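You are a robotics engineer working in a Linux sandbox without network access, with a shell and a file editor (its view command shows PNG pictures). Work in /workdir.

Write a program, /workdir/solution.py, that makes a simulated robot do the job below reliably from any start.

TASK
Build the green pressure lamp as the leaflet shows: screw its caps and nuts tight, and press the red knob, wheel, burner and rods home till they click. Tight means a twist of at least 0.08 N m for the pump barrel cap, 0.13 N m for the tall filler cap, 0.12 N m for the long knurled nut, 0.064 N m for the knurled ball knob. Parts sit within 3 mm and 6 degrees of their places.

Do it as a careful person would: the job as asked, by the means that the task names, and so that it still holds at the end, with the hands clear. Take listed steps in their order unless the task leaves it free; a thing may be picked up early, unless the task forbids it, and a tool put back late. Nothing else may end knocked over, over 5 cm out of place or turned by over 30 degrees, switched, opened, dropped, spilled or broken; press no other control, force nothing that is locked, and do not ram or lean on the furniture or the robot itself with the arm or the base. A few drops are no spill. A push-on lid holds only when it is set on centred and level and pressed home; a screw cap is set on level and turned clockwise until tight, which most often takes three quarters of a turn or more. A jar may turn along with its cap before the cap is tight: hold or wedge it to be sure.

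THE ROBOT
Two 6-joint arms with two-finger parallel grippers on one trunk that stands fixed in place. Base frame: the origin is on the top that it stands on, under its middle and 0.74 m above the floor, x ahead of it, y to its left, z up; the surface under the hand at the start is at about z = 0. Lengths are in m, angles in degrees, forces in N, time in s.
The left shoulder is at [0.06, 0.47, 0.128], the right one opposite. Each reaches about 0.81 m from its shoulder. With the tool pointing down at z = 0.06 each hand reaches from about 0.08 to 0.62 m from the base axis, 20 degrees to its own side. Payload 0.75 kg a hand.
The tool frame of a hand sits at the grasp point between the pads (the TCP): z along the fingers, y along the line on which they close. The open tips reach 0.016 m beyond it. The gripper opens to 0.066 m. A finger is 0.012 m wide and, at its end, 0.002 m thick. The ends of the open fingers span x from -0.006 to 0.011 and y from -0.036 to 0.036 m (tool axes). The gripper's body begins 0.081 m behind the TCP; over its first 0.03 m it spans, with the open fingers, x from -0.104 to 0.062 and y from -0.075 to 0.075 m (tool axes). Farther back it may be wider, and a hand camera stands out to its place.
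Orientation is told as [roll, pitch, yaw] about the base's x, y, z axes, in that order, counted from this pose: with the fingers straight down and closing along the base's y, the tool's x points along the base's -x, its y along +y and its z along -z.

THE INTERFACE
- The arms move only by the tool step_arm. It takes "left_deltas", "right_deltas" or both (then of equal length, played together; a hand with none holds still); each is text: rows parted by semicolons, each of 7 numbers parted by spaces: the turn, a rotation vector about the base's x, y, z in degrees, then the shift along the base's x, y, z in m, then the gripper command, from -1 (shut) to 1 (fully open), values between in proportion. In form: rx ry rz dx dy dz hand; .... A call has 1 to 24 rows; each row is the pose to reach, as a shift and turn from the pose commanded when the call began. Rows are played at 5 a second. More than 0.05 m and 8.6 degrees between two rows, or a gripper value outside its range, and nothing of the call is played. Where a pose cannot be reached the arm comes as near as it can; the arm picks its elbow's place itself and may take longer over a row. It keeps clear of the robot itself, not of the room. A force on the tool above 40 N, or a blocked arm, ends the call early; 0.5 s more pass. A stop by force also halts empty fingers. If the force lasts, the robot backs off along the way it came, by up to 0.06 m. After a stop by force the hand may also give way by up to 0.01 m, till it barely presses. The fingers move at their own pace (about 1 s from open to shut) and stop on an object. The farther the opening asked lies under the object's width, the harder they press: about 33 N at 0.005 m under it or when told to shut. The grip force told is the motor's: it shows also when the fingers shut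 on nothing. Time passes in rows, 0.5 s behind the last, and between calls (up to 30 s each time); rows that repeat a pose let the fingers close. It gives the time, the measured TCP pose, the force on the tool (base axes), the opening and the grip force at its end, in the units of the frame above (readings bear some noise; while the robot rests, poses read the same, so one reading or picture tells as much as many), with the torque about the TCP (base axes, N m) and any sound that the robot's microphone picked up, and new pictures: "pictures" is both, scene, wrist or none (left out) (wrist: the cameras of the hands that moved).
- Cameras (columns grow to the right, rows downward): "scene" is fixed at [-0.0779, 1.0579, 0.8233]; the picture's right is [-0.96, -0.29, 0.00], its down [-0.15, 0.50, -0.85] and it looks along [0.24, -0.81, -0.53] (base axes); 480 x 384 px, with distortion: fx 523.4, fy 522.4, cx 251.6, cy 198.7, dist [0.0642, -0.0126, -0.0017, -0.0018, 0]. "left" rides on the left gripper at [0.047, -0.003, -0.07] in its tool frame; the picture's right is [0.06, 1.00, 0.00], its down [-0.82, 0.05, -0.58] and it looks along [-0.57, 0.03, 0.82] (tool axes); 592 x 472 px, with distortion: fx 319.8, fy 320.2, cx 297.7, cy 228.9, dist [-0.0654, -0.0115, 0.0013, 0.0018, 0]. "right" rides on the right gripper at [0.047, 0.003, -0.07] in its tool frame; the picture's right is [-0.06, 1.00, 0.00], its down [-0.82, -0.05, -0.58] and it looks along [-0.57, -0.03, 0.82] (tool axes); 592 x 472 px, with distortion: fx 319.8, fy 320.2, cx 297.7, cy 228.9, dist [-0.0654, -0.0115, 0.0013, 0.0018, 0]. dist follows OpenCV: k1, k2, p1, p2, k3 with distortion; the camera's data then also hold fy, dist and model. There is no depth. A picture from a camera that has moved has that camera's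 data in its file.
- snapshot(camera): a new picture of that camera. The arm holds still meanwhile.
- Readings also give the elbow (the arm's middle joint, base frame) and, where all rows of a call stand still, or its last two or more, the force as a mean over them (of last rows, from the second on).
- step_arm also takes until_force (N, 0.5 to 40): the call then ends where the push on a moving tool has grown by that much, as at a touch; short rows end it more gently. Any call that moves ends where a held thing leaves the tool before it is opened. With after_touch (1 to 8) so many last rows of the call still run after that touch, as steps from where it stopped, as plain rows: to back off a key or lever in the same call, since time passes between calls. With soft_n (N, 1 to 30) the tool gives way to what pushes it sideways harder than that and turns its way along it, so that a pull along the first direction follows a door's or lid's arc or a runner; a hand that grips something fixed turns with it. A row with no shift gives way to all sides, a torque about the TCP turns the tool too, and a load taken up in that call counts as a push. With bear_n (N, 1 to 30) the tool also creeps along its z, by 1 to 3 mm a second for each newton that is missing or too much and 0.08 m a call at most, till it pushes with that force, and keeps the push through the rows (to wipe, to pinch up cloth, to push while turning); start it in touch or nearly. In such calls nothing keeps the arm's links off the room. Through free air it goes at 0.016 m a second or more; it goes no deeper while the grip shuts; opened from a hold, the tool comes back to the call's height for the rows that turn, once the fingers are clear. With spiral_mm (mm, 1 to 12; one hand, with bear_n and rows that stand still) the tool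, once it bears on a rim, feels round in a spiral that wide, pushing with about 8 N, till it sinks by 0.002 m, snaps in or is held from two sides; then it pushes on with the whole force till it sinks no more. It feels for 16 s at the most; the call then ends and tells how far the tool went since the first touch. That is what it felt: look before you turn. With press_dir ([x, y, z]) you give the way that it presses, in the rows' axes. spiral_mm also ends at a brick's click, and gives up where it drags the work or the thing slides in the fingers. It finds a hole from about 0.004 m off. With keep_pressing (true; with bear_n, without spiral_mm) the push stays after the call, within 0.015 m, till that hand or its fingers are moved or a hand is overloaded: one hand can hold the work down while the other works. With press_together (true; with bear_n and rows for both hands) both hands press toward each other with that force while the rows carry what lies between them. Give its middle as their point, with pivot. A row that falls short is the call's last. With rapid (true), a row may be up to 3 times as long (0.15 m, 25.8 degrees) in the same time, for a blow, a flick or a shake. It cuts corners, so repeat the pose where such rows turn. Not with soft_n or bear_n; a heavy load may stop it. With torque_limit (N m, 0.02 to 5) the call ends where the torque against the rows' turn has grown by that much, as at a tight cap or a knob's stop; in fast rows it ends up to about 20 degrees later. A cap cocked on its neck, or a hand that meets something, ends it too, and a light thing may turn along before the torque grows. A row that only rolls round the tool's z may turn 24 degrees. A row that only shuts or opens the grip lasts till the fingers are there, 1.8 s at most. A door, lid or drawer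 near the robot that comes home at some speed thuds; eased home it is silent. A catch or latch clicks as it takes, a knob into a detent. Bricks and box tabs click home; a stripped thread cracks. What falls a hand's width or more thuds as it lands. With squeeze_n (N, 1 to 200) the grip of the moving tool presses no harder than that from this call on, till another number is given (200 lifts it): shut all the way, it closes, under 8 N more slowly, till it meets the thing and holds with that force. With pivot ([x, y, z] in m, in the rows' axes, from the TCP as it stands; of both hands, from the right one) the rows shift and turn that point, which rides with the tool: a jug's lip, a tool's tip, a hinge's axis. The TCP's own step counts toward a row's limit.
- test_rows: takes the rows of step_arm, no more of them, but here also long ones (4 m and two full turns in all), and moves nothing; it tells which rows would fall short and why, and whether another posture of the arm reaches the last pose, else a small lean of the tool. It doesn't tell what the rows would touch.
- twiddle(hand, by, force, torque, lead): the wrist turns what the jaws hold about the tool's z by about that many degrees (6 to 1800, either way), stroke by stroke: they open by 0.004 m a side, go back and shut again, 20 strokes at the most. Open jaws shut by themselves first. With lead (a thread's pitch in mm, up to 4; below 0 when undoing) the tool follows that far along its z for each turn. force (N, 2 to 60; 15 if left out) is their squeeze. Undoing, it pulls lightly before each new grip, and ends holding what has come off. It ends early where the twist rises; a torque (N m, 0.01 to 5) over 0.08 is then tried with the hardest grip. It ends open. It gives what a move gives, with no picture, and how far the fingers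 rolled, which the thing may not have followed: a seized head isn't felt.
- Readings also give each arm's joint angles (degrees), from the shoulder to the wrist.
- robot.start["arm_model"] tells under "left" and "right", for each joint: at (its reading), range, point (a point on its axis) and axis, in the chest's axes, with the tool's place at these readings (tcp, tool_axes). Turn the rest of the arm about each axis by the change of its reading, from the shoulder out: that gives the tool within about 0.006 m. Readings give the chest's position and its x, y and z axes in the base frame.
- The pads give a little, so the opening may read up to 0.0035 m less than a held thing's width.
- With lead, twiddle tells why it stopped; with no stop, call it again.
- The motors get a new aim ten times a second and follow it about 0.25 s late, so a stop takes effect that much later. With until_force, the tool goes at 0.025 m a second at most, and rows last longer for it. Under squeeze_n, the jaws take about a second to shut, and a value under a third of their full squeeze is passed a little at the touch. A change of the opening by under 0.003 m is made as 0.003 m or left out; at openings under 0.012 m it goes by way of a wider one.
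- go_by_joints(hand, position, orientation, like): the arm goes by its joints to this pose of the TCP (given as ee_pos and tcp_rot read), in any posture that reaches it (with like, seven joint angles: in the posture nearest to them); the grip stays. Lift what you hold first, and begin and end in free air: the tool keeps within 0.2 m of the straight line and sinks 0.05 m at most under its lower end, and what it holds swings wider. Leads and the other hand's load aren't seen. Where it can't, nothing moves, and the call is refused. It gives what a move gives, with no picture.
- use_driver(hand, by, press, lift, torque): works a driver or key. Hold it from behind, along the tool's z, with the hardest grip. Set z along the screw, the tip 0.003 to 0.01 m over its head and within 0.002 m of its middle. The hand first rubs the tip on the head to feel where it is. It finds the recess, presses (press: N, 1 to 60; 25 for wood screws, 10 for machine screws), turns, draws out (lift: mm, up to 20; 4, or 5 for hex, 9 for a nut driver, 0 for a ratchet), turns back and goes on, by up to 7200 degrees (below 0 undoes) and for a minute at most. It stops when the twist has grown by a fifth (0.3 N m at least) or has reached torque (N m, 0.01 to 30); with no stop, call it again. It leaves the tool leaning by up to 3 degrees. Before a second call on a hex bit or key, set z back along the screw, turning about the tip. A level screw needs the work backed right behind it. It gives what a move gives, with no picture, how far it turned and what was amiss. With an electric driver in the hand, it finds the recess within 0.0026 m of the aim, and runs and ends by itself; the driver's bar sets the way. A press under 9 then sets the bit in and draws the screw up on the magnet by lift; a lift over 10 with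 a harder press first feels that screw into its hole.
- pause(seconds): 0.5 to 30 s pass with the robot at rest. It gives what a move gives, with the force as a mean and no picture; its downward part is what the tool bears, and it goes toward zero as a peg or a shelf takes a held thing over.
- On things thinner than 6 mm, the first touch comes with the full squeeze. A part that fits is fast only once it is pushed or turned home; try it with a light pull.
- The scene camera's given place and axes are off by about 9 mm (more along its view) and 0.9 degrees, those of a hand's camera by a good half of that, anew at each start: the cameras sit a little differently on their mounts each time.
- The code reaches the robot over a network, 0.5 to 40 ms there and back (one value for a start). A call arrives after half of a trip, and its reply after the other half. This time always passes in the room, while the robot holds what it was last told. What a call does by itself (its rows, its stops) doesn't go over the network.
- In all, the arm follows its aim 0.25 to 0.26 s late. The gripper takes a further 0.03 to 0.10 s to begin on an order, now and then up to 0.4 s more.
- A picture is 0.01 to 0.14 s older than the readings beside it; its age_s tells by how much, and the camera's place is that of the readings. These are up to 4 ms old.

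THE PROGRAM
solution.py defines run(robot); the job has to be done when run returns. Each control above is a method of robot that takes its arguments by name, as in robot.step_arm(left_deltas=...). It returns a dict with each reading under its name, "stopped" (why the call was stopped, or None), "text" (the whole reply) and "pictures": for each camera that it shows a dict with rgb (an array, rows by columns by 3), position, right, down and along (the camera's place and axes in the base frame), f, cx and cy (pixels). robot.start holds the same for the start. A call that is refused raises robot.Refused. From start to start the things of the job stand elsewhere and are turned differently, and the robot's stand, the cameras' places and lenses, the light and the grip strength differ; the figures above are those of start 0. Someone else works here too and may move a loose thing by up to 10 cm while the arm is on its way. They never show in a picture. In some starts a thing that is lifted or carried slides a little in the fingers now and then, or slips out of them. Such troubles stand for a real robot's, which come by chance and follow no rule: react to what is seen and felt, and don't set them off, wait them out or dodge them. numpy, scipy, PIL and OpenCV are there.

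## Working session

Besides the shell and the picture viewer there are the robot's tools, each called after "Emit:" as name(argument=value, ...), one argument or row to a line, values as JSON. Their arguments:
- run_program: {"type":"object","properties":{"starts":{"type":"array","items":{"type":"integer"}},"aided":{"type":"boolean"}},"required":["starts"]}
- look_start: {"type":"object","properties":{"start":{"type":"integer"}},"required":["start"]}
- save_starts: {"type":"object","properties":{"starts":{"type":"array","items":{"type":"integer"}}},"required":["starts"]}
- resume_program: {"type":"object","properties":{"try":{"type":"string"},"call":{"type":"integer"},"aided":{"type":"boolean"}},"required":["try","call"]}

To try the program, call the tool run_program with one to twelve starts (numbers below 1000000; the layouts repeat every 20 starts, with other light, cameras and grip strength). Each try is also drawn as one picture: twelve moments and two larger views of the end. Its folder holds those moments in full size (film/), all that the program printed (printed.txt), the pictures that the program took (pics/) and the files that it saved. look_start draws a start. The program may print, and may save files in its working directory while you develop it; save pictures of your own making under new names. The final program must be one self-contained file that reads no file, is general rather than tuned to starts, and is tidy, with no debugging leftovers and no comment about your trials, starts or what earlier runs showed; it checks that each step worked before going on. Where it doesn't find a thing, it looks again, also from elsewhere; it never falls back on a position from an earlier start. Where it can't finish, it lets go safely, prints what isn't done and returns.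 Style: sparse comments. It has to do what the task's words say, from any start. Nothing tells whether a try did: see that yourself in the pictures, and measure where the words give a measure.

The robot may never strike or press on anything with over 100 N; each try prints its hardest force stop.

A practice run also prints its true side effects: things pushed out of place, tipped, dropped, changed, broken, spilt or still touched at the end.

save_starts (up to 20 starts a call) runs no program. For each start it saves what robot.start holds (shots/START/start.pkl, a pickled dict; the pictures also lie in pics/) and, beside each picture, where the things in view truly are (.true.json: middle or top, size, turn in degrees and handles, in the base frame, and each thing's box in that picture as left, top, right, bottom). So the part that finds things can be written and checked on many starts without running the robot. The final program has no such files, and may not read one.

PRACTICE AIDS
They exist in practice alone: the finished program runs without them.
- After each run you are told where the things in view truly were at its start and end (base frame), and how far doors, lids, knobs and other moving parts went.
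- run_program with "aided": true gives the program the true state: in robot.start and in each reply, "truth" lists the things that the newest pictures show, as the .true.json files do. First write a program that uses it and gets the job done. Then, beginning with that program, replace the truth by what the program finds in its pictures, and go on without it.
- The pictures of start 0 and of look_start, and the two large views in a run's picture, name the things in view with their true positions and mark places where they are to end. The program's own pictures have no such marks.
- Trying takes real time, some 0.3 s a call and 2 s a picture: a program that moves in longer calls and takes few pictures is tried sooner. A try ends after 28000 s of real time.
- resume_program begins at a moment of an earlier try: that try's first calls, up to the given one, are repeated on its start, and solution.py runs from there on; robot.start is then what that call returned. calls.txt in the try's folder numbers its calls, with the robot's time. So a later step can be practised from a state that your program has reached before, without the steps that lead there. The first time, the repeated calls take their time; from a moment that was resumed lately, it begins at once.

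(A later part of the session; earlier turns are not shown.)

```bash
cd /workdir/runs; for s in 65 67 68 70 71 72 73 75 82 83; do echo "== $s"; R=017 /tmp/seg $s ball | grep -E "hold (left|right)|TROUBLE|heard|RESULT" | cut -c1-130; done
```

```text
== 65
2032/1892   hold left cost 13.6 lean 36 turn 195 angle 30 [-65.66  18.35  58.08   5.93  69.74 -15.55]
2032/1892   hold right cost 10.1 lean 20 turn 202 angle 45 [ 59.33  16.79  55.38   1.29  87.86 -20.81]
2599/2402 RESULT ball True 565s (-0.6 0.6 259.6|0.2 2.8 -89.3) []
2601/2402   hold left cost 14.2 lean 36 turn 195 angle 30 [-64.78  18.66  58.53   3.47  69.84 -14.7 ]
2601/2402   hold right cost 10.3 lean 20 turn 202 angle 45 [ 58.44  17.34  55.54   3.6   88.13 -21.73]
== 67
1968/1883   hold left cost 18.8 lean 40 turn 195 angle 30 [-68.17  27.52  46.06   6.04  69.18 -14.14]
1968/1883   hold right cost 7.7 lean 12 turn 210 angle 60 [ 56.62  14.88  56.36   2.7   98.15 -33.45]
2474/2338 RESULT ball True 508s (-0.6 0.4 259.7|-1.4 0.7 -105.6) []
== 68
1907/1885   hold left cost 13.3 lean 36 turn 195 angle 30 [-64.44  16.88  60.36   0.23  67.69  -9.08]
1907/1885   hold right cost 10.0 lean 20 turn 202 angle 45 [ 60.06  16.31  56.05   1.93  87.18 -30.93]
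2374/2301 RESULT ball True 477s (-0.4 0.6 260.6|-0.9 0.3 -89.2) []
2376/2301   hold left cost 13.3 lean 32 turn 195 angle 30 [-64.    18.94  57.29  -0.96  71.47  -8.76]
2376/2301   hold right cost 10.3 lean 20 turn 202 angle 45 [ 60.25  17.2   55.49   1.51  88.23 -30.74]
== 70
2017/1882   hold left cost 13.3 lean 36 turn 195 angle 30 [-63.17  17.2   59.65   2.85  70.09 -17.91]
2017/1882   hold right cost 10.4 lean 20 turn 202 angle 45 [ 59.67  17.39  54.24   2.58  85.82 -18.74]
2367/2192 TROUBLE the ball is not tight 
2369/2197   hold left cost 14.3 lean 36 turn 195 angle 30 [-63.08  17.54  59.77   1.87  69.99 -17.4 ]
2369/2197   hold right cost 10.8 lean 24 turn 202 angle 45 [ 59.38  13.18  62.22   3.5   78.49 -19.19]
2629/2455 RESULT ball True 627s (0.3 1.2 259.6|2.0 0.7 -90.3) []
== 71
2045/1975   hold left cost 13.3 lean 36 turn 195 angle 30 [-64.03  17.19  59.5    0.56  67.67 -16.85]
2045/1975   hold right cost 10.1 lean 20 turn 202 angle 45 [ 59.65  16.72  55.54   3.47  84.17 -28.45]
2327/2226 TROUBLE the ball is not tight 
2329/2230   hold left cost 13.7 lean 32 turn 195 angle 30 [-63.53  19.    56.54  -0.88  70.94 -16.23]
2329/2230   hold right cost 10.9 lean 24 turn 202 angle 45 [ 60.13  14.66  59.63   2.45  80.14 -28.07]
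2464/2358    >> step_arm None heard: pop
2469/2363 TROUBLE what the ball is screwed to has come loose 
2471/2368   hold left cost 5.5 lean -40 turn 150 angle 0 [ -56.19   17.56   58.29  -21.43   69.61 -147.37]
2471/2368   hold right cost 4.0 lean 30 turn 120 angle 0 [60.33  9.72 65.14  1.67 72.15 -4.32]
2508/2397 TROUBLE the ball does not click 
2510/2402   hold left cost 5.8 lean 40 turn 0 angle 0 [-66.24  15.36  60.71   6.87  64.36 -10.96]
2510/2402   hold right cost 4.0 lean 30 turn 135 angle 0 [ 55.73  10.68  64.24  13.52  73.52 -26.52]
2550/2432 TROUBLE the ball does not click 
2552/2437   hold left cost 5.8 lean 40 turn 330 angle 0 [-58.1   16.09  60.22 -16.96  65.83  26.64]
2552/2437   hold right cost 4.3 lean 30 turn 105 angle 0 [63.51 10.22 64.52 -6.33 72.85  8.5 ]
2588/2465 TROUBLE the ball does not click 
2590/2469   hold left cost 5.6 lean 40 turn 345 angle 0 [-66.03  14.1   63.19   5.98  61.5  -10.63]
2590/2469   hold right cost 3.9 lean 30 turn 105 angle 0 [60.11 10.09 64.41  2.51 73.22 -6.65]
2622/2493 TROUBLE the ball does not click 
2624/2498 RESULT ball False 581s (-0.7 -0.5 263.3|1.9 0.7 -45.5) ['pop']
== 72
1829/1792   hold left cost 13.1 lean 36 turn 195 angle 30 [-63.07  16.04  61.27  -2.06  66.63 -17.1 ]
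1829/1792   hold right cost 10.6 lean 24 turn 202 angle 45 [ 61.78  14.71  59.88  -0.92  79.78 -23.74]
1955/1914 TROUBLE the ball is not tight 
1957/1919   hold left cost 13.7 lean 36 turn 195 angle 30 [-63.39  15.71  62.05  -1.06  65.82 -17.46]
1957/1919   hold right cost 11.2 lean 24 turn 202 angle 45 [ 62.24  14.32  60.68  -1.94  78.95 -23.28]
2134/2086 TROUBLE the ball is not tight 
2136/2091   hold left cost 13.7 lean 32 turn 195 angle 30 [-63.31  19.52  54.85  -1.46  73.64 -17.48]
2136/2091   hold right cost 11.3 lean 24 turn 202 angle 38 [ 61.95  14.15  61.22  -1.17  78.63 -23.6 ]
2492/2394 RESULT ball True 657s (-0.3 0.9 260.7|-0.7 0.7 -61.0) []
== 73
2000/2002   hold left cost 14.9 lean 40 turn 195 angle 30 [-60.25  21.48  54.88   4.87  66.66 -16.34]
2000/2002   hold right cost 11.8 lean 28 turn 195 angle 30 [ 57.11  17.07  57.79  -2.67  74.81 -14.19]
2134/2126 TROUBLE the ball is not tight 
2136/2130   hold left cost 14.8 lean 40 turn 195 angle 30 [-59.99  20.55  57.     4.02  64.38 -16.  ]
2136/2130   hold right cost 12.8 lean 28 turn 202 angle 45 [ 57.53  17.7   56.61  -3.7   76.38 -21.24]
2307/2287 TROUBLE the ball is not tight 
2309/2292   hold left cost 15.1 lean 40 turn 195 angle 30 [-60.9   20.82  56.54   6.39  65.06 -16.85]
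2309/2292   hold right cost 12.4 lean 32 turn 195 angle 30 [ 57.76  12.49  66.57  -4.27  65.9  -13.71]
2431/2401 TROUBLE the ball is not tight 
2433/2406   hold left cost 16.9 lean 40 turn 195 angle 30 [-61.15  21.16  56.08   7.05  65.27 -17.12]
2433/2406   hold right cost 12.9 lean 28 turn 195 angle 30 [ 57.94  15.34  61.16  -4.78  72.09 -13.31]
2561/2524 TROUBLE the ball is not tight 
2563/2528   hold left cost 16.6 lean 40 turn 195 angle 30 [-60.64  20.55  57.54   5.55  63.74 -16.69]
2563/2528   hold right cost 12.8 lean 28 turn 195 angle 38 [ 57.81  16.37  59.36  -4.5   74.04 -13.42]
2709/2665 TROUBLE the ball is not tight 
2711/2670   hold left cost 17.6 lean 40 turn 195 angle 30 [-60.96  20.79  57.23   6.42  64.05 -17.07]
2711/2670   hold right cost 12.8 lean 24 turn 202 angle 45 [ 57.88  19.21  54.12  -4.56  79.76 -20.86]
2958/2922 RESULT ball True 988s (0.1 0.7 259.5|2.7 -0.4 -60.5) []
== 75
1974/1946   hold left cost 13.5 lean 36 turn 195 angle 30 [-65.68  18.01  58.51   3.63  69.02 -17.32]
1974/1946   hold right cost 9.7 lean 20 turn 202 angle 45 [ 60.49  15.53  57.8    1.9   84.7  -22.73]
2551/2492 RESULT ball True 604s (-0.1 0.0 259.6|-0.2 0.5 -90.5) []
== 82
1893/1814   hold left cost 14.4 lean 40 turn 195 angle 30 [-60.67  19.99  57.42   3.    64.69 -18.88]
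1893/1814   hold right cost 11.3 lean 28 turn 195 angle 30 [ 56.41  14.79  61.32   0.63  73.93 -14.03]
2026/1934 TROUBLE the ball is not tight 
2028/1938   hold left cost 15.0 lean 40 turn 195 angle 30 [-60.51  19.57  58.36   2.59  63.71 -18.74]
2028/1938   hold right cost 11.8 lean 24 turn 202 angle 45 [ 56.6   19.09  53.54   0.2   82.   -21.27]
2310/2190 TROUBLE the ball is not tight 
2312/2194   hold left cost 15.6 lean 40 turn 195 angle 30 [-60.77  19.54  58.87   3.22  63.34 -19.13]
2312/2194   hold right cost 11.7 lean 28 turn 195 angle 30 [ 56.6   14.54  62.34   0.17  73.11 -13.81]
2490/2355 TROUBLE the ball is not tight 
2492/2359   hold left cost 16.3 lean 40 turn 195 angle 30 [-60.62  20.29  57.47   2.84  64.89 -18.76]
2492/2359   hold right cost 12.4 lean 28 turn 195 angle 30 [ 56.15  14.43  62.71   1.22  72.72 -14.29]
2639/2490 RESULT ball True 736s (-0.1 0.2 260.7|1.3 1.8 -75.7) []
== 83
1981/1912   hold left cost 13.1 lean 36 turn 195 angle 30 [-62.47  16.01  61.63  -2.15  67.1  -14.2 ]
1981/1912   hold right cost 10.2 lean 20 turn 202 angle 45 [ 58.88  17.23  54.84   3.48  86.54 -26.34]
2351/2243 TROUBLE the ball is not tight 
2353/2248   hold left cost 13.9 lean 36 turn 195 angle 30 [-62.18  16.28  61.78  -3.41  66.94 -13.68]
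2353/2248   hold right cost 10.8 lean 20 turn 202 angle 45 [ 58.47  17.19  55.38   4.54  86.7  -26.74]
2620/2509 RESULT ball True 661s (-0.3 0.6 259.9|0.5 2.2 -31.0) []
2622/2509   hold left cost 13.8 lean 36 turn 195 angle 30 [-61.34  16.19  62.39  -5.53  66.41 -12.59]
2622/2509   hold right cost 11.3 lean 24 turn 202 angle 45 [ 58.    14.56  60.55   5.6   81.35 -27.33]
```

```bash
cd /workdir/runs; R=017 /tmp/seg 71 ball | grep -E "turn (True|False)|stroke|gripped|TROUBLE|heard|at grasp|press " | cut -c1-170 | head -120
```

```text
2008/1946    at grasp (0.5 -0.0 1.0|-0.2 -0.2 0.0)
2009/1947    gripped opening 23.5 [ 1.3 -1.   6.6]
2062/1993    at grasp (0.4 0.2 2.2|0.3 0.6 -0.3)
2064/1995    gripped opening 25.0 [1.4 1.8 1.1]
2065/1996      turn True 45.0 44.5 [  2.23   5.43 289.04] [-3.1 -2.1 -0.1] twist 0.03 lag 0.57 op 25.0 []
2069/1998    stroke False borne 0.02 (-0.9 0.2 265.5|1.0 2.0 -45.6) tank (2.5 5.3 12.1|-0.0 0.2 -10.5) []
2070/2000      turn True 0.0 -0.1 [  3.     5.75 289.15] [1.9 3.  1.5] twist -0.04 lag -0.34 op 31.0 []
2075/2004    gripped opening 24.0 [2.8 4.2 1.3]
2076/2005      turn True 45.0 44.3 [  2.09   5.58 284.26] [0.4 1.4 1.1] twist 0.06 lag 0.62 op 23.8 []
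2080/2007    stroke False borne 0.03 (-1.0 0.1 265.4|0.6 1.9 -45.5) tank (2.6 5.4 12.1|-0.0 0.2 -10.6) []
2081/2009      turn True 0.0 0.1 [  3.22   6.67 283.81] [2.2 4.5 2.4] twist -0.04 lag -0.71 op 30.7 []
2086/2013    gripped opening 24.5 [1.5 5.8 3.7]
2087/2015      turn True 45.0 44.3 [  3.69   6.22 290.04] [1.2 4.1 0.6] twist 0.06 lag 0.73 op 25.0 []
2091/2017    stroke False borne 0.03 (-1.1 -0.0 265.4|0.3 2.1 -45.5) tank (2.8 5.4 12.1|-0.0 0.2 -10.4) []
2092/2019      turn True 0.0 -0.1 [  5.26   7.1  287.09] [4.6 8.2 5.8] twist -0.03 lag -0.52 op 31.0 []
2097/2023    gripped opening 24.0 [-0.3  0.6 -0.2]
2098/2025      turn True 45.0 44.4 [  3.47   5.11 294.15] [3.1 3.9 3.6] twist 0.06 lag 0.67 op 24.7 []
2102/2027    stroke False borne 0.03 (-1.0 -0.1 265.3|-0.0 1.9 -45.4) tank (2.7 5.4 12.1|-0.0 0.2 -10.5) []
2103/2029      turn True 0.0 -0.3 [  3.98   5.57 292.62] [2.  2.3 0.3] twist -0.09 lag -0.32 op 30.7 []
2108/2033    gripped opening 24.7 [0.4 2.4 0. ]
2109/2034      turn True 45.0 44.0 [  4.77   6.45 291.25] [3.8 4.8 1.7] twist 0.05 lag 1.07 op 25.2 []
2113/2036    stroke False borne 0.02 (-1.0 -0.1 265.1|-0.1 1.7 -45.4) tank (2.7 5.4 12.1|-0.0 0.2 -10.5) []
2114/2038      turn True 0.0 -0.5 [  5.64   7.   291.3 ] [2.6 4.  4.3] twist -0.03 lag -0.46 op 31.2 []
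2119/2042    gripped opening 24.7 [3.4 7.3 7.3]
2120/2043      turn True 45.0 44.2 [  3.64   6.44 288.34] [3.2 6.7 9. ] twist 0.02 lag 0.88 op 25.2 []
2124/2045    stroke False borne 0.01 (-1.0 -0.1 265.0|-0.1 1.6 -45.4) tank (2.8 5.5 12.1|-0.0 0.2 -10.4) []
2125/2047      turn True 0.0 -0.3 [  4.5    6.26 287.05] [2.9 2.7 1.6] twist -0.03 lag -0.46 op 31.2 []
2130/2051    gripped opening 24.7 [4.3 9.1 8.3]
2131/2052      turn True 45.0 44.3 [  3.5    5.8  289.24] [1.4 1.5 0.2] twist 0.07 lag 0.66 op 25.2 []
2135/2054    stroke False borne 0.03 (-1.0 -0.1 264.8|-0.3 1.7 -45.4) tank (2.8 5.5 12.1|-0.0 0.2 -10.4) []
2136/2056      turn True 0.0 -0.3 [  4.16   6.67 286.57] [4.9 9.2 5.7] twist -0.06 lag -0.43 op 31.0 []
2141/2060    gripped opening 24.7 [2.4 6.2 5.9]
2142/2061      turn True 45.0 44.3 [  3.53   6.3  288.13] [4.4 7.1 8.6] twist 0.00 lag 0.78 op 25.2 []
2146/2063    stroke False borne 0.00 (-0.9 -0.1 264.6|-0.3 1.6 -45.4) tank (2.7 5.5 12.1|-0.0 0.2 -10.5) []
2147/2065      turn True 0.0 -0.6 [  3.67   5.79 285.1 ] [0.8 1.5 0.1] twist -0.04 lag -0.06 op 31.2 []
2152/2069    gripped opening 25.0 [1.8 4.2 2.2]
2153/2071      turn True 45.0 44.5 [  3.26   5.91 286.12] [-1.8 -2.4 -1.5] twist 0.05 lag 0.59 op 25.0 []
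2157/2072    stroke False borne 0.02 (-0.9 -0.1 264.4|-0.3 1.6 -45.4) tank (2.8 5.5 12.1|-0.0 0.2 -10.5) []
2158/2074      turn True 0.0 0.2 [  3.99   6.64 285.09] [2.4 3.3 2.3] twist -0.04 lag -0.68 op 31.0 []
2163/2078    gripped opening 24.7 [6.9 8.4 9. ]
2164/2080      turn True 45.0 44.0 [  2.92   5.06 290.04] [ 1.  -0.9  0. ] twist 0.05 lag 0.77 op 25.0 []
2168/2081    stroke False borne 0.02 (-0.9 -0.1 264.4|-0.4 1.6 -45.4) tank (2.7 5.4 12.1|-0.0 0.2 -10.5) []
2169/2083      turn True 0.0 -0.5 [  3.49   6.16 287.78] [4.9 7.4 5.5] twist -0.03 lag -0.49 op 31.0 []
2174/2087    gripped opening 25.2 [1.2 1.9 2.8]
2175/2088      turn True 45.0 44.1 [  4.21   6.64 287.69] [ 0.9  0.  -0.6] twist 0.07 lag 0.95 op 25.2 []
2176/2089      turn True 46.5 46.0 [  4.32   6.55 287.7 ] [ 0.9 -2.3 -1.8] twist 0.10 lag 0.55 op 25.2 []
2177/2090      turn True 48.0 47.5 [  4.31   6.41 287.6 ] [ 2.6  2.9 -0.1] twist 0.06 lag 0.54 op 25.2 []
2178/2090      turn True 49.5 49.0 [  4.28   6.43 287.51] [ 2.3  3.1 -0.7] twist 0.08 lag 0.57 op 25.2 []
2179/2091      turn True 51.0 50.4 [  4.3    6.41 287.5 ] [2.4 2.7 0.9] twist 0.04 lag 0.61 op 25.2 []
2183/2093    stroke False borne 0.08 (-1.0 -0.2 264.2|-0.5 1.5 -45.4) tank (2.6 5.5 12.1|-0.0 0.2 -10.5) []
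2184/2098      turn True 0.0 -0.1 [  5.39   7.25 286.34] [3.  5.1 2.9] twist -0.06 lag -0.39 op 31.2 []
2189/2102    gripped opening 24.5 [4.5 8.7 7.5]
2190/2103      turn True 1.5 1.2 [  3.34   7.23 289.79] [ 3.6  6.5 10.1] twist -0.01 lag 0.26 op 24.5 []
2191/2104      turn True 3.0 2.6 [  3.21   7.02 289.85] [-1.4 -0.4  0.1] twist -0.02 lag 0.36 op 24.2 []
2192/2105      turn True 4.5 4.2 [  3.19   6.92 289.97] [ 0.8  2.8 -0.5] twist -0.06 lag 0.28 op 24.2 []
2193/2106      turn True 6.0 5.5 [  3.41   6.95 290.08] [2.2 4.7 4.2] twist -0.00 lag 0.47 op 24.2 []
2194/2106      turn True 7.5 6.8 [  3.34   6.86 290.18] [-0.5 -1.  -0.7] twist -0.02 lag 0.67 op 24.0 []
2195/2108      turn True 45.0 43.9 [  4.55   6.37 289.86] [2.9 2.6 0.1] twist 0.04 lag 1.06 op 24.7 []
2199/2109    stroke False borne 0.01 (-1.1 -0.2 264.1|-0.5 1.7 -45.4) tank (2.8 5.4 12.1|-0.0 0.2 -10.4) []
2200/2111      turn True 0.0 -0.4 [  5.1    6.35 287.54] [2.8 2.9 1.9] twist -0.04 lag -0.62 op 30.7 []
2205/2115    gripped opening 24.5 [5.1 7.2 8.7]
2206/2117      turn True 45.0 44.5 [  3.45   5.71 288.15] [ 0.4  0.8 -0.7] twist 0.05 lag 0.35 op 25.0 []
2210/2118    stroke False borne 0.02 (-1.2 -0.2 264.0|-0.5 2.0 -45.4) tank (2.8 5.4 12.1|-0.0 0.2 -10.4) []
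2211/2120      turn True 0.0 0.1 [  4.19   5.9  288.35] [1.7 3.6 1.3] twist -0.08 lag -0.56 op 31.0 []
2216/2124    gripped opening 24.7 [3.6 6.1 4.9]
2217/2125      turn True 45.0 44.0 [  3.21   6.31 285.36] [-0.7  0.2  0.5] twist 0.06 lag 0.73 op 25.0 []
2221/2127    stroke False borne 0.03 (-1.2 -0.1 263.8|-0.4 2.0 -45.4) tank (2.8 5.4 12.1|-0.0 0.2 -10.4) []
2222/2129      turn True 0.0 -0.3 [  4.49   6.84 283.18] [3.1 4.4 2. ] twist -0.04 lag -0.66 op 31.0 []
2227/2133    gripped opening 24.2 [5.3 8.8 5.5]
2228/2134      turn True 45.0 44.2 [  1.96   1.29 284.04] [-3.2 -7.9 -9.1] twist 0.08 lag 0.86 op 24.0 []
2229/2135      turn True 46.5 45.9 [  2.06   1.4  284.01] [-0.4 -1.7 -2.7] twist 0.08 lag 0.66 op 24.0 []
2230/2136      turn True 48.0 47.2 [  2.07   1.55 283.93] [-0.1  2.  -0.8] twist 0.11 lag 0.82 op 24.0 []
2231/2137      turn True 49.5 48.7 [  2.01   1.64 283.94] [-1.7 -3.  -3.3] twist 0.06 lag 0.83 op 24.0 []
2232/2137      turn True 51.0 50.4 [  1.65   1.52 283.73] [-5.2 -7.4 -8.6] twist 0.09 lag 0.66 op 24.0 []
2236/2139    stroke False borne 0.10 (-1.1 -0.1 263.7|-0.1 1.5 -45.4) tank (2.8 5.5 12.1|-0.0 0.2 -10.4) []
2237/2144      turn True 0.0 -0.1 [  1.92   2.45 281.8 ] [2.5 5.  3.8] twist -0.06 lag -0.43 op 31.2 []
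2242/2148    gripped opening 24.2 [ 1.1  2.4 -0.1]
2243/2149      turn True 1.5 1.1 [  3.13   3.77 286.81] [4.2 6.5 6.3] twist -0.02 lag 0.45 op 24.2 []
2244/2150      turn True 3.0 2.8 [  3.02   3.54 286.81] [0.4 0.4 0.1] twist -0.02 lag 0.22 op 24.0 []
2245/2151      turn True 4.5 4.3 [  3.01   3.55 286.81] [ 1.1  0.1 -0.2] twist 0.01 lag 0.22 op 24.0 []
2246/2151      turn True 6.0 5.9 [  2.86   3.53 286.91] [-3.4 -5.  -1.5] twist 0.02 lag 0.14 op 24.0 []
2247/2152      turn True 7.5 7.3 [  2.76   3.49 287.  ] [-1.6 -3.7 -2.4] twist -0.02 lag 0.19 op 24.0 []
2248/2153      turn True 45.0 44.5 [  1.5    4.24 287.49] [0.2 0.8 0.2] twist 0.04 lag 0.53 op 24.7 []
2252/2155    stroke False borne 0.01 (-1.0 -0.4 263.5|-0.3 1.3 -45.4) tank (2.5 5.6 12.1|-0.0 0.2 -10.7) []
2253/2157      turn True 0.0 -0.3 [  1.83   4.64 285.13] [1.4 2.1 0. ] twist -0.04 lag -0.13 op 30.7 []
2258/2161    gripped opening 24.0 [5.5 8.  9. ]
2259/2162      turn True 45.0 44.2 [  1.4    4.07 287.62] [-3.5 -3.6 -3. ] twist 0.09 lag 0.84 op 24.7 []
2260/2163      turn True 46.5 45.8 [  1.5    4.37 287.61] [1.8 4.1 3.5] twist 0.09 lag 0.74 op 24.7 []
2261/2164      turn True 48.0 47.1 [  1.39   4.5  287.54] [0.5 0.7 0. ] twist 0.08 lag 0.97 op 24.7 []
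2262/2164      turn True 49.5 49.0 [  1.4    4.43 287.56] [ 0.   1.2 -0.9] twist 0.11 lag 0.57 op 24.7 []
2263/2165      turn True 51.0 50.2 [  1.38   4.51 287.44] [0.2 1.9 0.4] twist 0.03 lag 0.90 op 24.7 []
2267/2167    stroke False borne 0.10 (-1.0 -0.5 263.4|-0.3 1.3 -45.4) tank (2.5 5.9 12.1|-0.0 0.2 -10.6) []
2268/2171      turn True 0.0 -0.5 [  1.34   3.82 285.45] [-2.5 -4.1 -6.2] twist -0.07 lag -0.28 op 31.0 []
2273/2176    gripped opening 24.2 [2.3 4.6 4.7]
2274/2176      turn True 1.5 1.3 [  3.13   6.83 287.28] [3.9 6.9 6. ] twist 0.01 lag 0.37 op 24.2 []
2275/2177      turn True 3.0 2.7 [  3.24   6.82 287.28] [2.1 5.  4.5] twist -0.04 lag 0.46 op 24.2 []
2276/2178      turn True 4.5 4.2 [  3.26   6.95 287.19] [4.8 8.1 8.6] twist 0.02 lag 0.43 op 24.0 []
2277/2178      turn True 6.0 5.7 [  3.22   6.91 287.17] [3.9 7.2 7. ] twist -0.03 lag 0.43 op 24.0 []
2278/2179      turn True 7.5 7.3 [  3.     6.3  287.19] [-2.2 -3.3 -7.2] twist -0.03 lag 0.36 op 24.0 []
2279/2181      turn True 45.0 44.3 [  3.47   6.44 287.4 ] [2.1 3.8 1. ] twist 0.08 lag 0.84 op 24.5 []
2280/2182      turn True 46.5 46.1 [  3.44   6.41 287.4 ] [ 2.2  0.9 -1.1] twist 0.06 lag 0.55 op 24.5 []
2281/2182      turn True 48.0 47.3 [  3.46   6.32 287.31] [2.7 6.5 3.2] twist 0.08 lag 0.83 op 24.5 []
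2282/2183      turn True 49.5 49.2 [  3.43   6.34 287.18] [1.4 0.8 1. ] twist 0.04 lag 0.44 op 24.7 []
2283/2184      turn True 51.0 50.6 [  3.32   6.21 287.1 ] [1.3 1.4 0.1] twist 0.11 lag 0.56 op 24.7 []
2287/2185    stroke False borne 0.07 (-1.0 -0.6 263.3|-0.3 1.2 -45.4) tank (2.5 5.9 12.1|-0.0 0.2 -10.7) []
2288/2190      turn True 0.0 0.2 [  3.11   6.91 285.93] [0.6 3.7 0.3] twist -0.03 lag -0.55 op 30.7 []
2293/2194    gripped opening 24.0 [6.7 8.1 8.8]
2294/2195      turn True 1.5 1.0 [  3.01   5.19 286.3 ] [ 0.7 -0.4 -0.3] twist 0.02 lag 0.39 op 24.0 []
2295/2196      turn True 3.0 2.6 [  2.99   5.17 286.37] [2.2 5.2 1.6] twist 0.06 lag 0.25 op 24.0 []
2296/2197      turn True 4.5 4.1 [  2.89   5.18 286.38] [2.6 4.4 1. ] twist -0.04 lag 0.29 op 24.0 []
2297/2197      turn True 6.0 5.5 [  2.87   5.19 286.38] [3.8 6.  2.4] twist 0.02 lag 0.39 op 24.0 []
2298/2198      turn True 7.5 6.9 [  2.84   5.1  286.41] [-0.1  0.   0.7] twist 0.05 lag 0.49 op 24.0 []
2299/2199      turn True 45.0 43.9 [  2.06   4.93 287.37] [-1.   0.  -0.2] twist 0.13 lag 0.98 op 24.2 []
2300/2200      turn True 46.5 45.4 [  2.07   4.94 287.47] [-1.   0.4  0.1] twist 0.06 lag 0.91 op 24.2 []
2301/2201      turn True 48.0 47.2 [  2.04   4.86 287.53] [ 1.6  2.1 -0.2] twist 0.10 lag 0.65 op 24.2 []
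2302/2202      turn True 49.5 48.5 [  2.04   4.92 287.63] [1.8 5.2 3.9] twist 0.10 lag 0.89 op 24.2 []
2303/2202      turn True 51.0 50.3 [  2.05   4.93 287.64] [1.4 3.2 0.7] twist 0.10 lag 0.58 op 24.5 []
2307/2204    stroke False borne 0.10 (-0.9 -0.6 263.2|-0.6 1.2 -45.5) tank (2.3 5.6 12.1|-0.0 0.2 -10.7) []
2308/2209      turn True 0.0 0.1 [  3.03   5.4  286.79] [3.4 6.4 4.6] twist -0.06 lag -0.75 op 31.4 []
2313/2213    gripped opening 24.2 [1.2 0.4 0. ]
```

```bash
cd /workdir/runs; for r in 015 016 017; do for d in ${r}_start*; do s=${d#*start}; n=$(R=$r /tmp/seg $s ball | grep -c " stroke "); [ $n -gt 0 ] && echo "$d strokes $n $(R=$r /tmp/seg $s ball | grep -E "hold right" | head -1 | cut -d' ' -f6-14) | $(R=$r /tmp/seg $s ball | grep -E "TROUBLE|heard|RESULT" | cut -d' ' -f1,2,5-9 | tr '\n' ';' | cut -c1-150)"; done; done; grep -l "heard: pop" */out.txt; R=017 /tmp/seg 71 ball | grep -v " fit " | awk -F/ '$1>=2440 && $1<=2510' | cut -c1-170
```

```text
015_start41 strokes 25 cost 7.3 lean 50 turn 135 angle 90 [ | 2028/2140 RESULT 466s (-0.1 -0.7 259.3|0.7 -0.1;
015_start42 strokes 30 cost 8.5 lean 50 turn 210 angle 75 [ | 1746/1776 TROUBLE do not get round the;1763/1801 TROUBLE do not get round the;2091/2263  >> step_arm None heard: pop;2135/2316 RESULT 553s (0.2 0.3 26
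015_start53 strokes 30 cost 7.6 lean 40 turn 195 angle 75 [ | 2055/2196 RESULT 459s (0.7 -0.2 259.5|2.0 -0.6;
015_start54 strokes 27 cost 6.7 lean 40 turn 225 angle 105 [ | 1989/2061  >> step_arm None heard: pop|stops;2125/2256 RESULT 555s (0.2 -0.1 259.8|2.1 -1.0;
016_start56 strokes 56 cost 9.1 lean 20 turn 225 angle 75 [ | 1759/1676 TROUBLE arm was stopped on its;1887/1824 TROUBLE does not go on ;1894/1833  >> step_arm None head pan,;1900/1843 TROUBLE is not where it was
016_start58 strokes 52 cost 8.5 lean 20 turn 210 angle 60 [ | 2099/2008 TROUBLE is not tight ;2226/2122  >> step_arm None heard: pop;2231/2125 TROUBLE is not tight ;2491/2352 RESULT 667s (-0.3 1.2 260.7|-1.3 1.1;
016_start59 strokes 41 cost 8.4 lean 20 turn 210 angle 60 [ | 2122/1973 TROUBLE is not tight ;2205/2056  >> step_arm None heard: pop;2210/2058 TROUBLE is not tight ;2337/2180 RESULT 574s (-0.6 1.2 260.6|0.1 -0.1;
016_start60 strokes 55 cost 8.1 lean 20 turn 210 angle 60 [ | 2908/2780 RESULT 704s (0.3 -1.2 259.8|0.2 -0.0;
016_start61 strokes 101 cost 9.6 lean 24 turn 210 angle 60 [ | 2006/1919 TROUBLE is not tight ;2060/1968  >> step_arm None heard: pop;2065/1971 TROUBLE is not tight ;3008/2743 RESULT 1064s (-0.9 0.2 260.7|-0.4 1.1
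016_start64 strokes 55 cost 7.0 lean 16 turn 210 angle 60 [ | 2558/2526 RESULT 718s (0.6 0.5 259.6|-0.7 0.7;
016_start66 strokes 42 cost 9.6 lean 24 turn 210 angle 60 [ | 1980/1895 TROUBLE is not tight ;2345/2218 RESULT 538s (0.5 0.3 260.4|1.6 0.6;
016_start69 strokes 68 cost 8.9 lean 24 turn 210 angle 60 [ | 2146/2141 TROUBLE is not tight ;2168/2162  >> step_arm stopped in row;2755/2732 RESULT 849s (0.8 0.1 260.7|-2.2 -0.6;
017_start65 strokes 49 cost 10.1 lean 20 turn 202 angle 45 [ | 2599/2402 RESULT 565s (-0.6 0.6 259.6|0.2 2.8;
017_start67 strokes 46 cost 7.7 lean 12 turn 210 angle 60 [ | 2474/2338 RESULT 508s (-0.6 0.4 259.7|-1.4 0.7;
017_start68 strokes 41 cost 10.0 lean 20 turn 202 angle 45 [ | 2374/2301 RESULT 477s (-0.4 0.6 260.6|-0.9 0.3;
017_start70 strokes 49 cost 10.4 lean 20 turn 202 angle 45 [ | 2367/2192 TROUBLE is not tight ;2629/2455 RESULT 627s (0.3 1.2 259.6|2.0 0.7;
017_start71 strokes 27 cost 10.1 lean 20 turn 202 angle 45 [ | 2327/2226 TROUBLE is not tight ;2464/2358  >> step_arm None heard: pop;2469/2363 TROUBLE ball is screwed to has;2508/2397 TROUBLE does not click ;2550
017_start72 strokes 46 cost 10.6 lean 24 turn 202 angle 45 [ | 1955/1914 TROUBLE is not tight ;2134/2086 TROUBLE is not tight ;2492/2394 RESULT 657s (-0.3 0.9 260.7|-0.7 0.7;
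017_start73 strokes 59 cost 11.8 lean 28 turn 195 angle 30 [ | 2134/2126 TROUBLE is not tight ;2307/2287 TROUBLE is not tight ;2431/2401 TROUBLE is not tight ;2561/2524 TROUBLE is not tight ;2709/2665 TROUBLE is n
017_start75 strokes 50 cost 9.7 lean 20 turn 202 angle 45 [ | 2551/2492 RESULT 604s (-0.1 0.0 259.6|-0.2 0.5;
017_start82 strokes 44 cost 11.3 lean 28 turn 195 angle 30 [ | 2026/1934 TROUBLE is not tight ;2310/2190 TROUBLE is not tight ;2490/2355 TROUBLE is not tight ;2639/2490 RESULT 736s (-0.1 0.2 260.7|1.3 1.8;
017_start83 strokes 45 cost 10.2 lean 20 turn 202 angle 45 [ | 2351/2243 TROUBLE is not tight ;2620/2509 RESULT 661s (-0.3 0.6 259.9|0.5 2.2;
015_start42/out.txt
015_start43/out.txt
015_start53/out.txt
015_start54/out.txt
016_start56/out.txt
016_start58/out.txt
016_start59/out.txt
016_start61/out.txt
016_start69/out.txt
017_start71/out.txt
2440/2336      turn True 7.5 6.9 [  2.6    5.91 286.86] [3.3 5.  4.3] twist 0.04 lag 0.64 op 24.0 []
2441/2337      turn True 45.0 44.1 [  2.75   5.66 286.78] [-1.4 -1.3 -0.1] twist 0.10 lag 0.93 op 24.5 []
2442/2338      turn True 46.5 46.0 [  2.76   5.54 286.89] [ 0.1  1.4 -0.5] twist 0.09 lag 0.57 op 24.7 []
2443/2338      turn True 48.0 47.1 [  2.77   5.51 286.97] [ 1.5  2.  -0.6] twist 0.12 lag 0.90 op 24.7 []
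2444/2339      turn True 49.5 48.7 [  2.87   5.44 286.99] [ 0.3  3.8 -0.4] twist 0.08 lag 0.82 op 24.7 []
2445/2340      turn True 51.0 50.3 [  2.82   5.48 287.08] [-0.3  2.1 -0.1] twist 0.09 lag 0.74 op 24.7 []
2449/2342    spin tank 0 0.38 at0 0.32
2449/2342    observe ball True (1.8 5.3 274.5|1.0 1.2 -60.3) local (-0.7 -0.2 262.3|0.9 1.1 -45.5)
2449/2342    stroke False borne 0.11 (-0.7 -0.2 262.3|0.9 1.1 -45.5) tank (1.7 5.3 12.1|-0.0 0.2 -14.8) []
2450/2346      turn True 0.0 0.1 [  3.53   5.25 286.32] [3.5 6.6 4.3] twist -0.01 lag -0.60 op 30.7 []
2450/2346      creep [-1.6  -0.34  0.43 -0.48 -0.11  0.51] [ 0.14  0.    0.    0.    0.32 -0.41] [-0. -0. -0. -0. -0. -0.] [3.5 6.6 4.3]
2451/2347      creep [-1.25 -0.44  0.47 -0.32  0.17 -0.48] [0.1  0.   0.   0.   0.29 0.45] [ 1. -0. -0. -0.  1. -1.] [3.3 5.7 2.7]
2452/2348      creep [ 0.74 -0.05  1.64 -0.01 -0.14 -0.44] [ 0.    0.    0.   -0.19 -0.11  0.33] [ 1. -0. -0. -0.  1.  1.] [3.9 7.2 3.1]
2455/2350    gripped opening 23.5 [3.  4.1 1.9]
2456/2351      turn True 1.5 1.1 [  2.38   4.38 281.23] [ 4.4  6.7 -0.7] twist -0.04 lag 0.40 op 23.5 []
2457/2352      turn True 3.0 2.7 [  2.28   4.3  281.14] [-0.2  0.2 -1. ] twist -0.01 lag 0.28 op 23.3 []
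2458/2352      turn True 4.5 4.3 [  2.16   3.87 281.41] [-0.6 -2.3 -2.8] twist -0.02 lag 0.21 op 23.3 []
2459/2353      turn True 6.0 5.7 [  2.33   3.9  281.51] [2.1 2.4 0. ] twist -0.05 lag 0.30 op 23.3 []
2460/2354      turn True 7.5 7.3 [  2.34   3.97 281.61] [0.7 1.  0.4] twist -0.07 lag 0.16 op 23.0 []
2461/2355      turn True 45.0 43.8 [  1.6    4.02 281.62] [2.2 4.9 0. ] twist 0.16 lag 1.18 op 23.5 []
2462/2356      turn True 46.5 45.3 [  1.49   4.04 281.53] [ 0.8  2.3 -0.2] twist 0.21 lag 1.18 op 23.8 []
2464/2358    >> step_arm None heard: pop
2466/2358    spin tank 0 0.39 at0 0.33
2466/2358    observe ball True (2.3 4.6 275.4|1.1 1.0 -59.6) local (-1.0 0.4 263.3|1.0 1.0 -45.4)
2466/2358    stroke True borne 0.18 (-1.0 0.4 263.3|1.0 1.0 -45.4) tank (2.4 4.0 12.1|-0.0 0.2 -14.1) []
2469/2363    spin tank 0 0.40 at0 0.34
2469/2363    observe ball True (2.3 4.4 275.6|1.0 1.0 -59.8) local (-1.0 0.6 263.5|0.9 0.9 -45.5)
2469/2363 TROUBLE what the ball is screwed to has come loose 
2471/2368   hold left cost 5.5 lean -40 turn 150 angle 0 [ -56.19   17.56   58.29  -21.43   69.61 -147.37]
2471/2368   hold right cost 4.0 lean 30 turn 120 angle 0 [60.33  9.72 65.14  1.67 72.15 -4.32]
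2471/2368   watch 65 best 2.52 own 0.15 far 0.15 slope 14
2479/2375      creep [ 0.58 -1.03 -4.44  0.45 -0.07 -0.07] [ 0.   -0.33  1.27 -0.27 -0.78  0.  ] [ 1. -1.  1. -1. -1.  0.] [ 5.9 10.1  6.7]
2480/2376      creep [ 1.05 -0.7  -1.03  0.37  0.   -0.09] [ 0.   -0.17  0.46 -0.35 -0.38  0.  ] [ 1. -1.  1. -1. -1.  0.] [ 5.5 10.2  7. ]
2481/2377      creep [ 1.14  0.61 -2.5   0.6   0.08 -0.02] [ 0.   -0.04  0.6  -0.19 -0.7   0.  ] [ 1. -1.  1. -1. -1.  0.] [ 5.8 10.2  7. ]
2482/2378      creep [-0.45  0.54 -2.5   0.43  0.64  0.08] [ 0.08  0.    0.44  0.   -0.31  0.  ] [ 1. -1.  1. -1. -1.  0.] [6.5 8.9 5.8]
2483/2378      creep [-0.62 -0.07 -2.5   0.5   0.6   0.06] [ 0.06 -0.14  0.63  0.   -0.37  0.  ] [ 1. -1.  1. -1. -1.  0.] [5.  8.3 6.9]
2484/2379      creep [ 0.26 -0.18 -2.5   0.54  0.67 -0.02] [-0.32 -0.08  0.55  0.72 -0.37  0.  ] [ 1. -1.  1. -1. -1.  0.] [6.1 9.2 5.7]
2485/2380      creep [-0.02  0.54 -1.97  0.5   0.04  0.24] [ 0.   -0.1   0.56  0.09 -0.57  0.  ] [-1. -1.  1.  1. -1.  0.] [4.6 9.6 5.8]
2486/2381      creep [-0.41  0.54 -0.09  0.52 -0.02  0.29] [ 0.   -0.15  0.31  0.18 -0.41  0.  ] [-1. -1.  1.  1. -1.  0.] [4.7 9.7 5.1]
2487/2381      creep [-0.07 -0.21  0.    0.16 -0.47  0.22] None [-1. -1.  1.  1. -1.  0.] [4.7 9.5 5.4]
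2487/2381    at grasp (0.8 -0.0 1.9|-0.2 0.4 0.4)
2488/2382    gripped opening 0.0 [4.5 9.4 4.9]
2488/2382      creep [-0.31 -0.55 -2.5  -0.27 -0.21  0.15] [0.   0.   0.35 0.   0.   0.  ] [-1. -1.  1.  1. -1.  0.] [4.5 9.4 4.9]
2489/2383      creep [-0.05 -0.03 -2.5  -0.14 -0.28  0.15] [ 0.    0.    0.42  0.   -0.23  0.  ] [-1. -1.  1.  1. -1.  0.] [2.7 3.8 1. ]
2490/2384      creep [-0.09  0.23 -2.5  -0.17 -0.22  0.17] [ 0.    0.    0.44  0.06 -0.31  0.  ] [-1. -1.  1.  1. -1.  0.] [4.9 8.8 7.8]
2491/2384      creep [ 0.48  1.07 -2.5  -0.45 -0.07  0.17] [ 0.    0.    0.55  0.04 -0.69  0.  ] [-1. -1.  1.  1. -1.  0.] [1.9 4.4 3.8]
2492/2385      creep [ 0.59  1.31 -2.5  -0.39 -0.1   0.17] [ 0.    0.    0.57  0.04 -0.79  0.  ] [-1. -1.  1.  1. -1.  0.] [2.1 3.  1.8]
2493/2386      creep [-0.34 -0.63 -2.5  -1.27  0.12  0.13] [0.   0.   0.38 0.   0.   0.  ] [-1. -1.  1.  1. -1.  0.] [3.4 6.7 9.4]
2494/2387      creep [-0.13  0.15 -2.5  -1.31  0.07  0.09] [ 0.    0.    0.44  0.05 -0.28  0.  ] [-1. -1.  1.  1. -1.  0.] [0.  0.4 5.3]
2496/2388      press 6 [-0.39 -0.38 -0.28] [ 3.6  5.  17.5] [-0.17  0.45  0.61  0.12  0.6  -0.1 ] ['pop']
2497/2389      press 9 [-1.81 -1.62 -0.91] [ 3.   6.9 20.4] [-0.15  0.88  0.71 -0.12  0.81 -0.01] ['pop']
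2498/2390      press 12 [-3.49 -4.   -1.68] [ 2.6  5.4 23.4] [-0.19  1.4   0.67 -0.03  1.22 -0.1 ] ['pop']
2499/2390      press 15 [-4.73 -6.71 -1.85] [ 5.   7.8 27.5] [-0.13  1.62  1.21 -0.09  1.29 -0.04] ['pop']
2500/2391      press 18 [-5.66 -8.95 -1.94] [ 2.6  8.  29.9] [-0.18  1.73  1.75 -0.03  1.46 -0.04] ['pop']
2501/2392      press 21 [ -7.   -11.65  -2.13] [ 5.2  8.4 33. ] [-0.15  2.27  1.61 -0.16  2.09 -0.06] ['pop']
2502/2393    >> step_arm stopped in row 1 (right hand): the force on the tool passed its limit at 40 N (the readings are from after the stop); the commanded pose is now t
2502/2393      press 24 [ -7.11 -11.57  -0.31] [3.2 3.5 3.9] [ 0.   -0.04  0.07 -0.01 -0.08  0.03] ['pop']
2503/2394    >> step_arm None stops so far: 1, the hardest at 40 N
2503/2394      press 27 [-11.04 -20.45 -33.03] [ 0.8  2.5 10.7] [ 0.03  0.99  0.36 -0.3   0.34  0.06] ['pop']
2504/2395    >> step_arm None stops so far: 1, the hardest at 40 N
2505/2396    >> step_arm None stops so far: 1, the hardest at 40 N
2506/2397    >> step_arm None stops so far: 1, the hardest at 40 N
2508/2397    spin tank 0 0.33 at0 0.27
2508/2397    observe ball True (2.2 5.5 275.5|2.2 1.7 -57.2) local (-0.8 0.0 263.4|2.1 1.7 -45.4)
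2508/2397 TROUBLE the ball does not click 
2509/2401    >> step_arm None stops so far: 1, the hardest at 40 N
2510/2402    >> step_arm None stops so far: 1, the hardest at 40 N
2510/2402   hold left cost 5.8 lean 40 turn 0 angle 0 [-66.24  15.36  60.71   6.87  64.36 -10.96]
2510/2402   hold right cost 4.0 lean 30 turn 135 angle 0 [ 55.73  10.68  64.24  13.52  73.52 -26.52]
2510/2402   watch 61 best 2.55 own 0.15 far 0.15 slope 14
```

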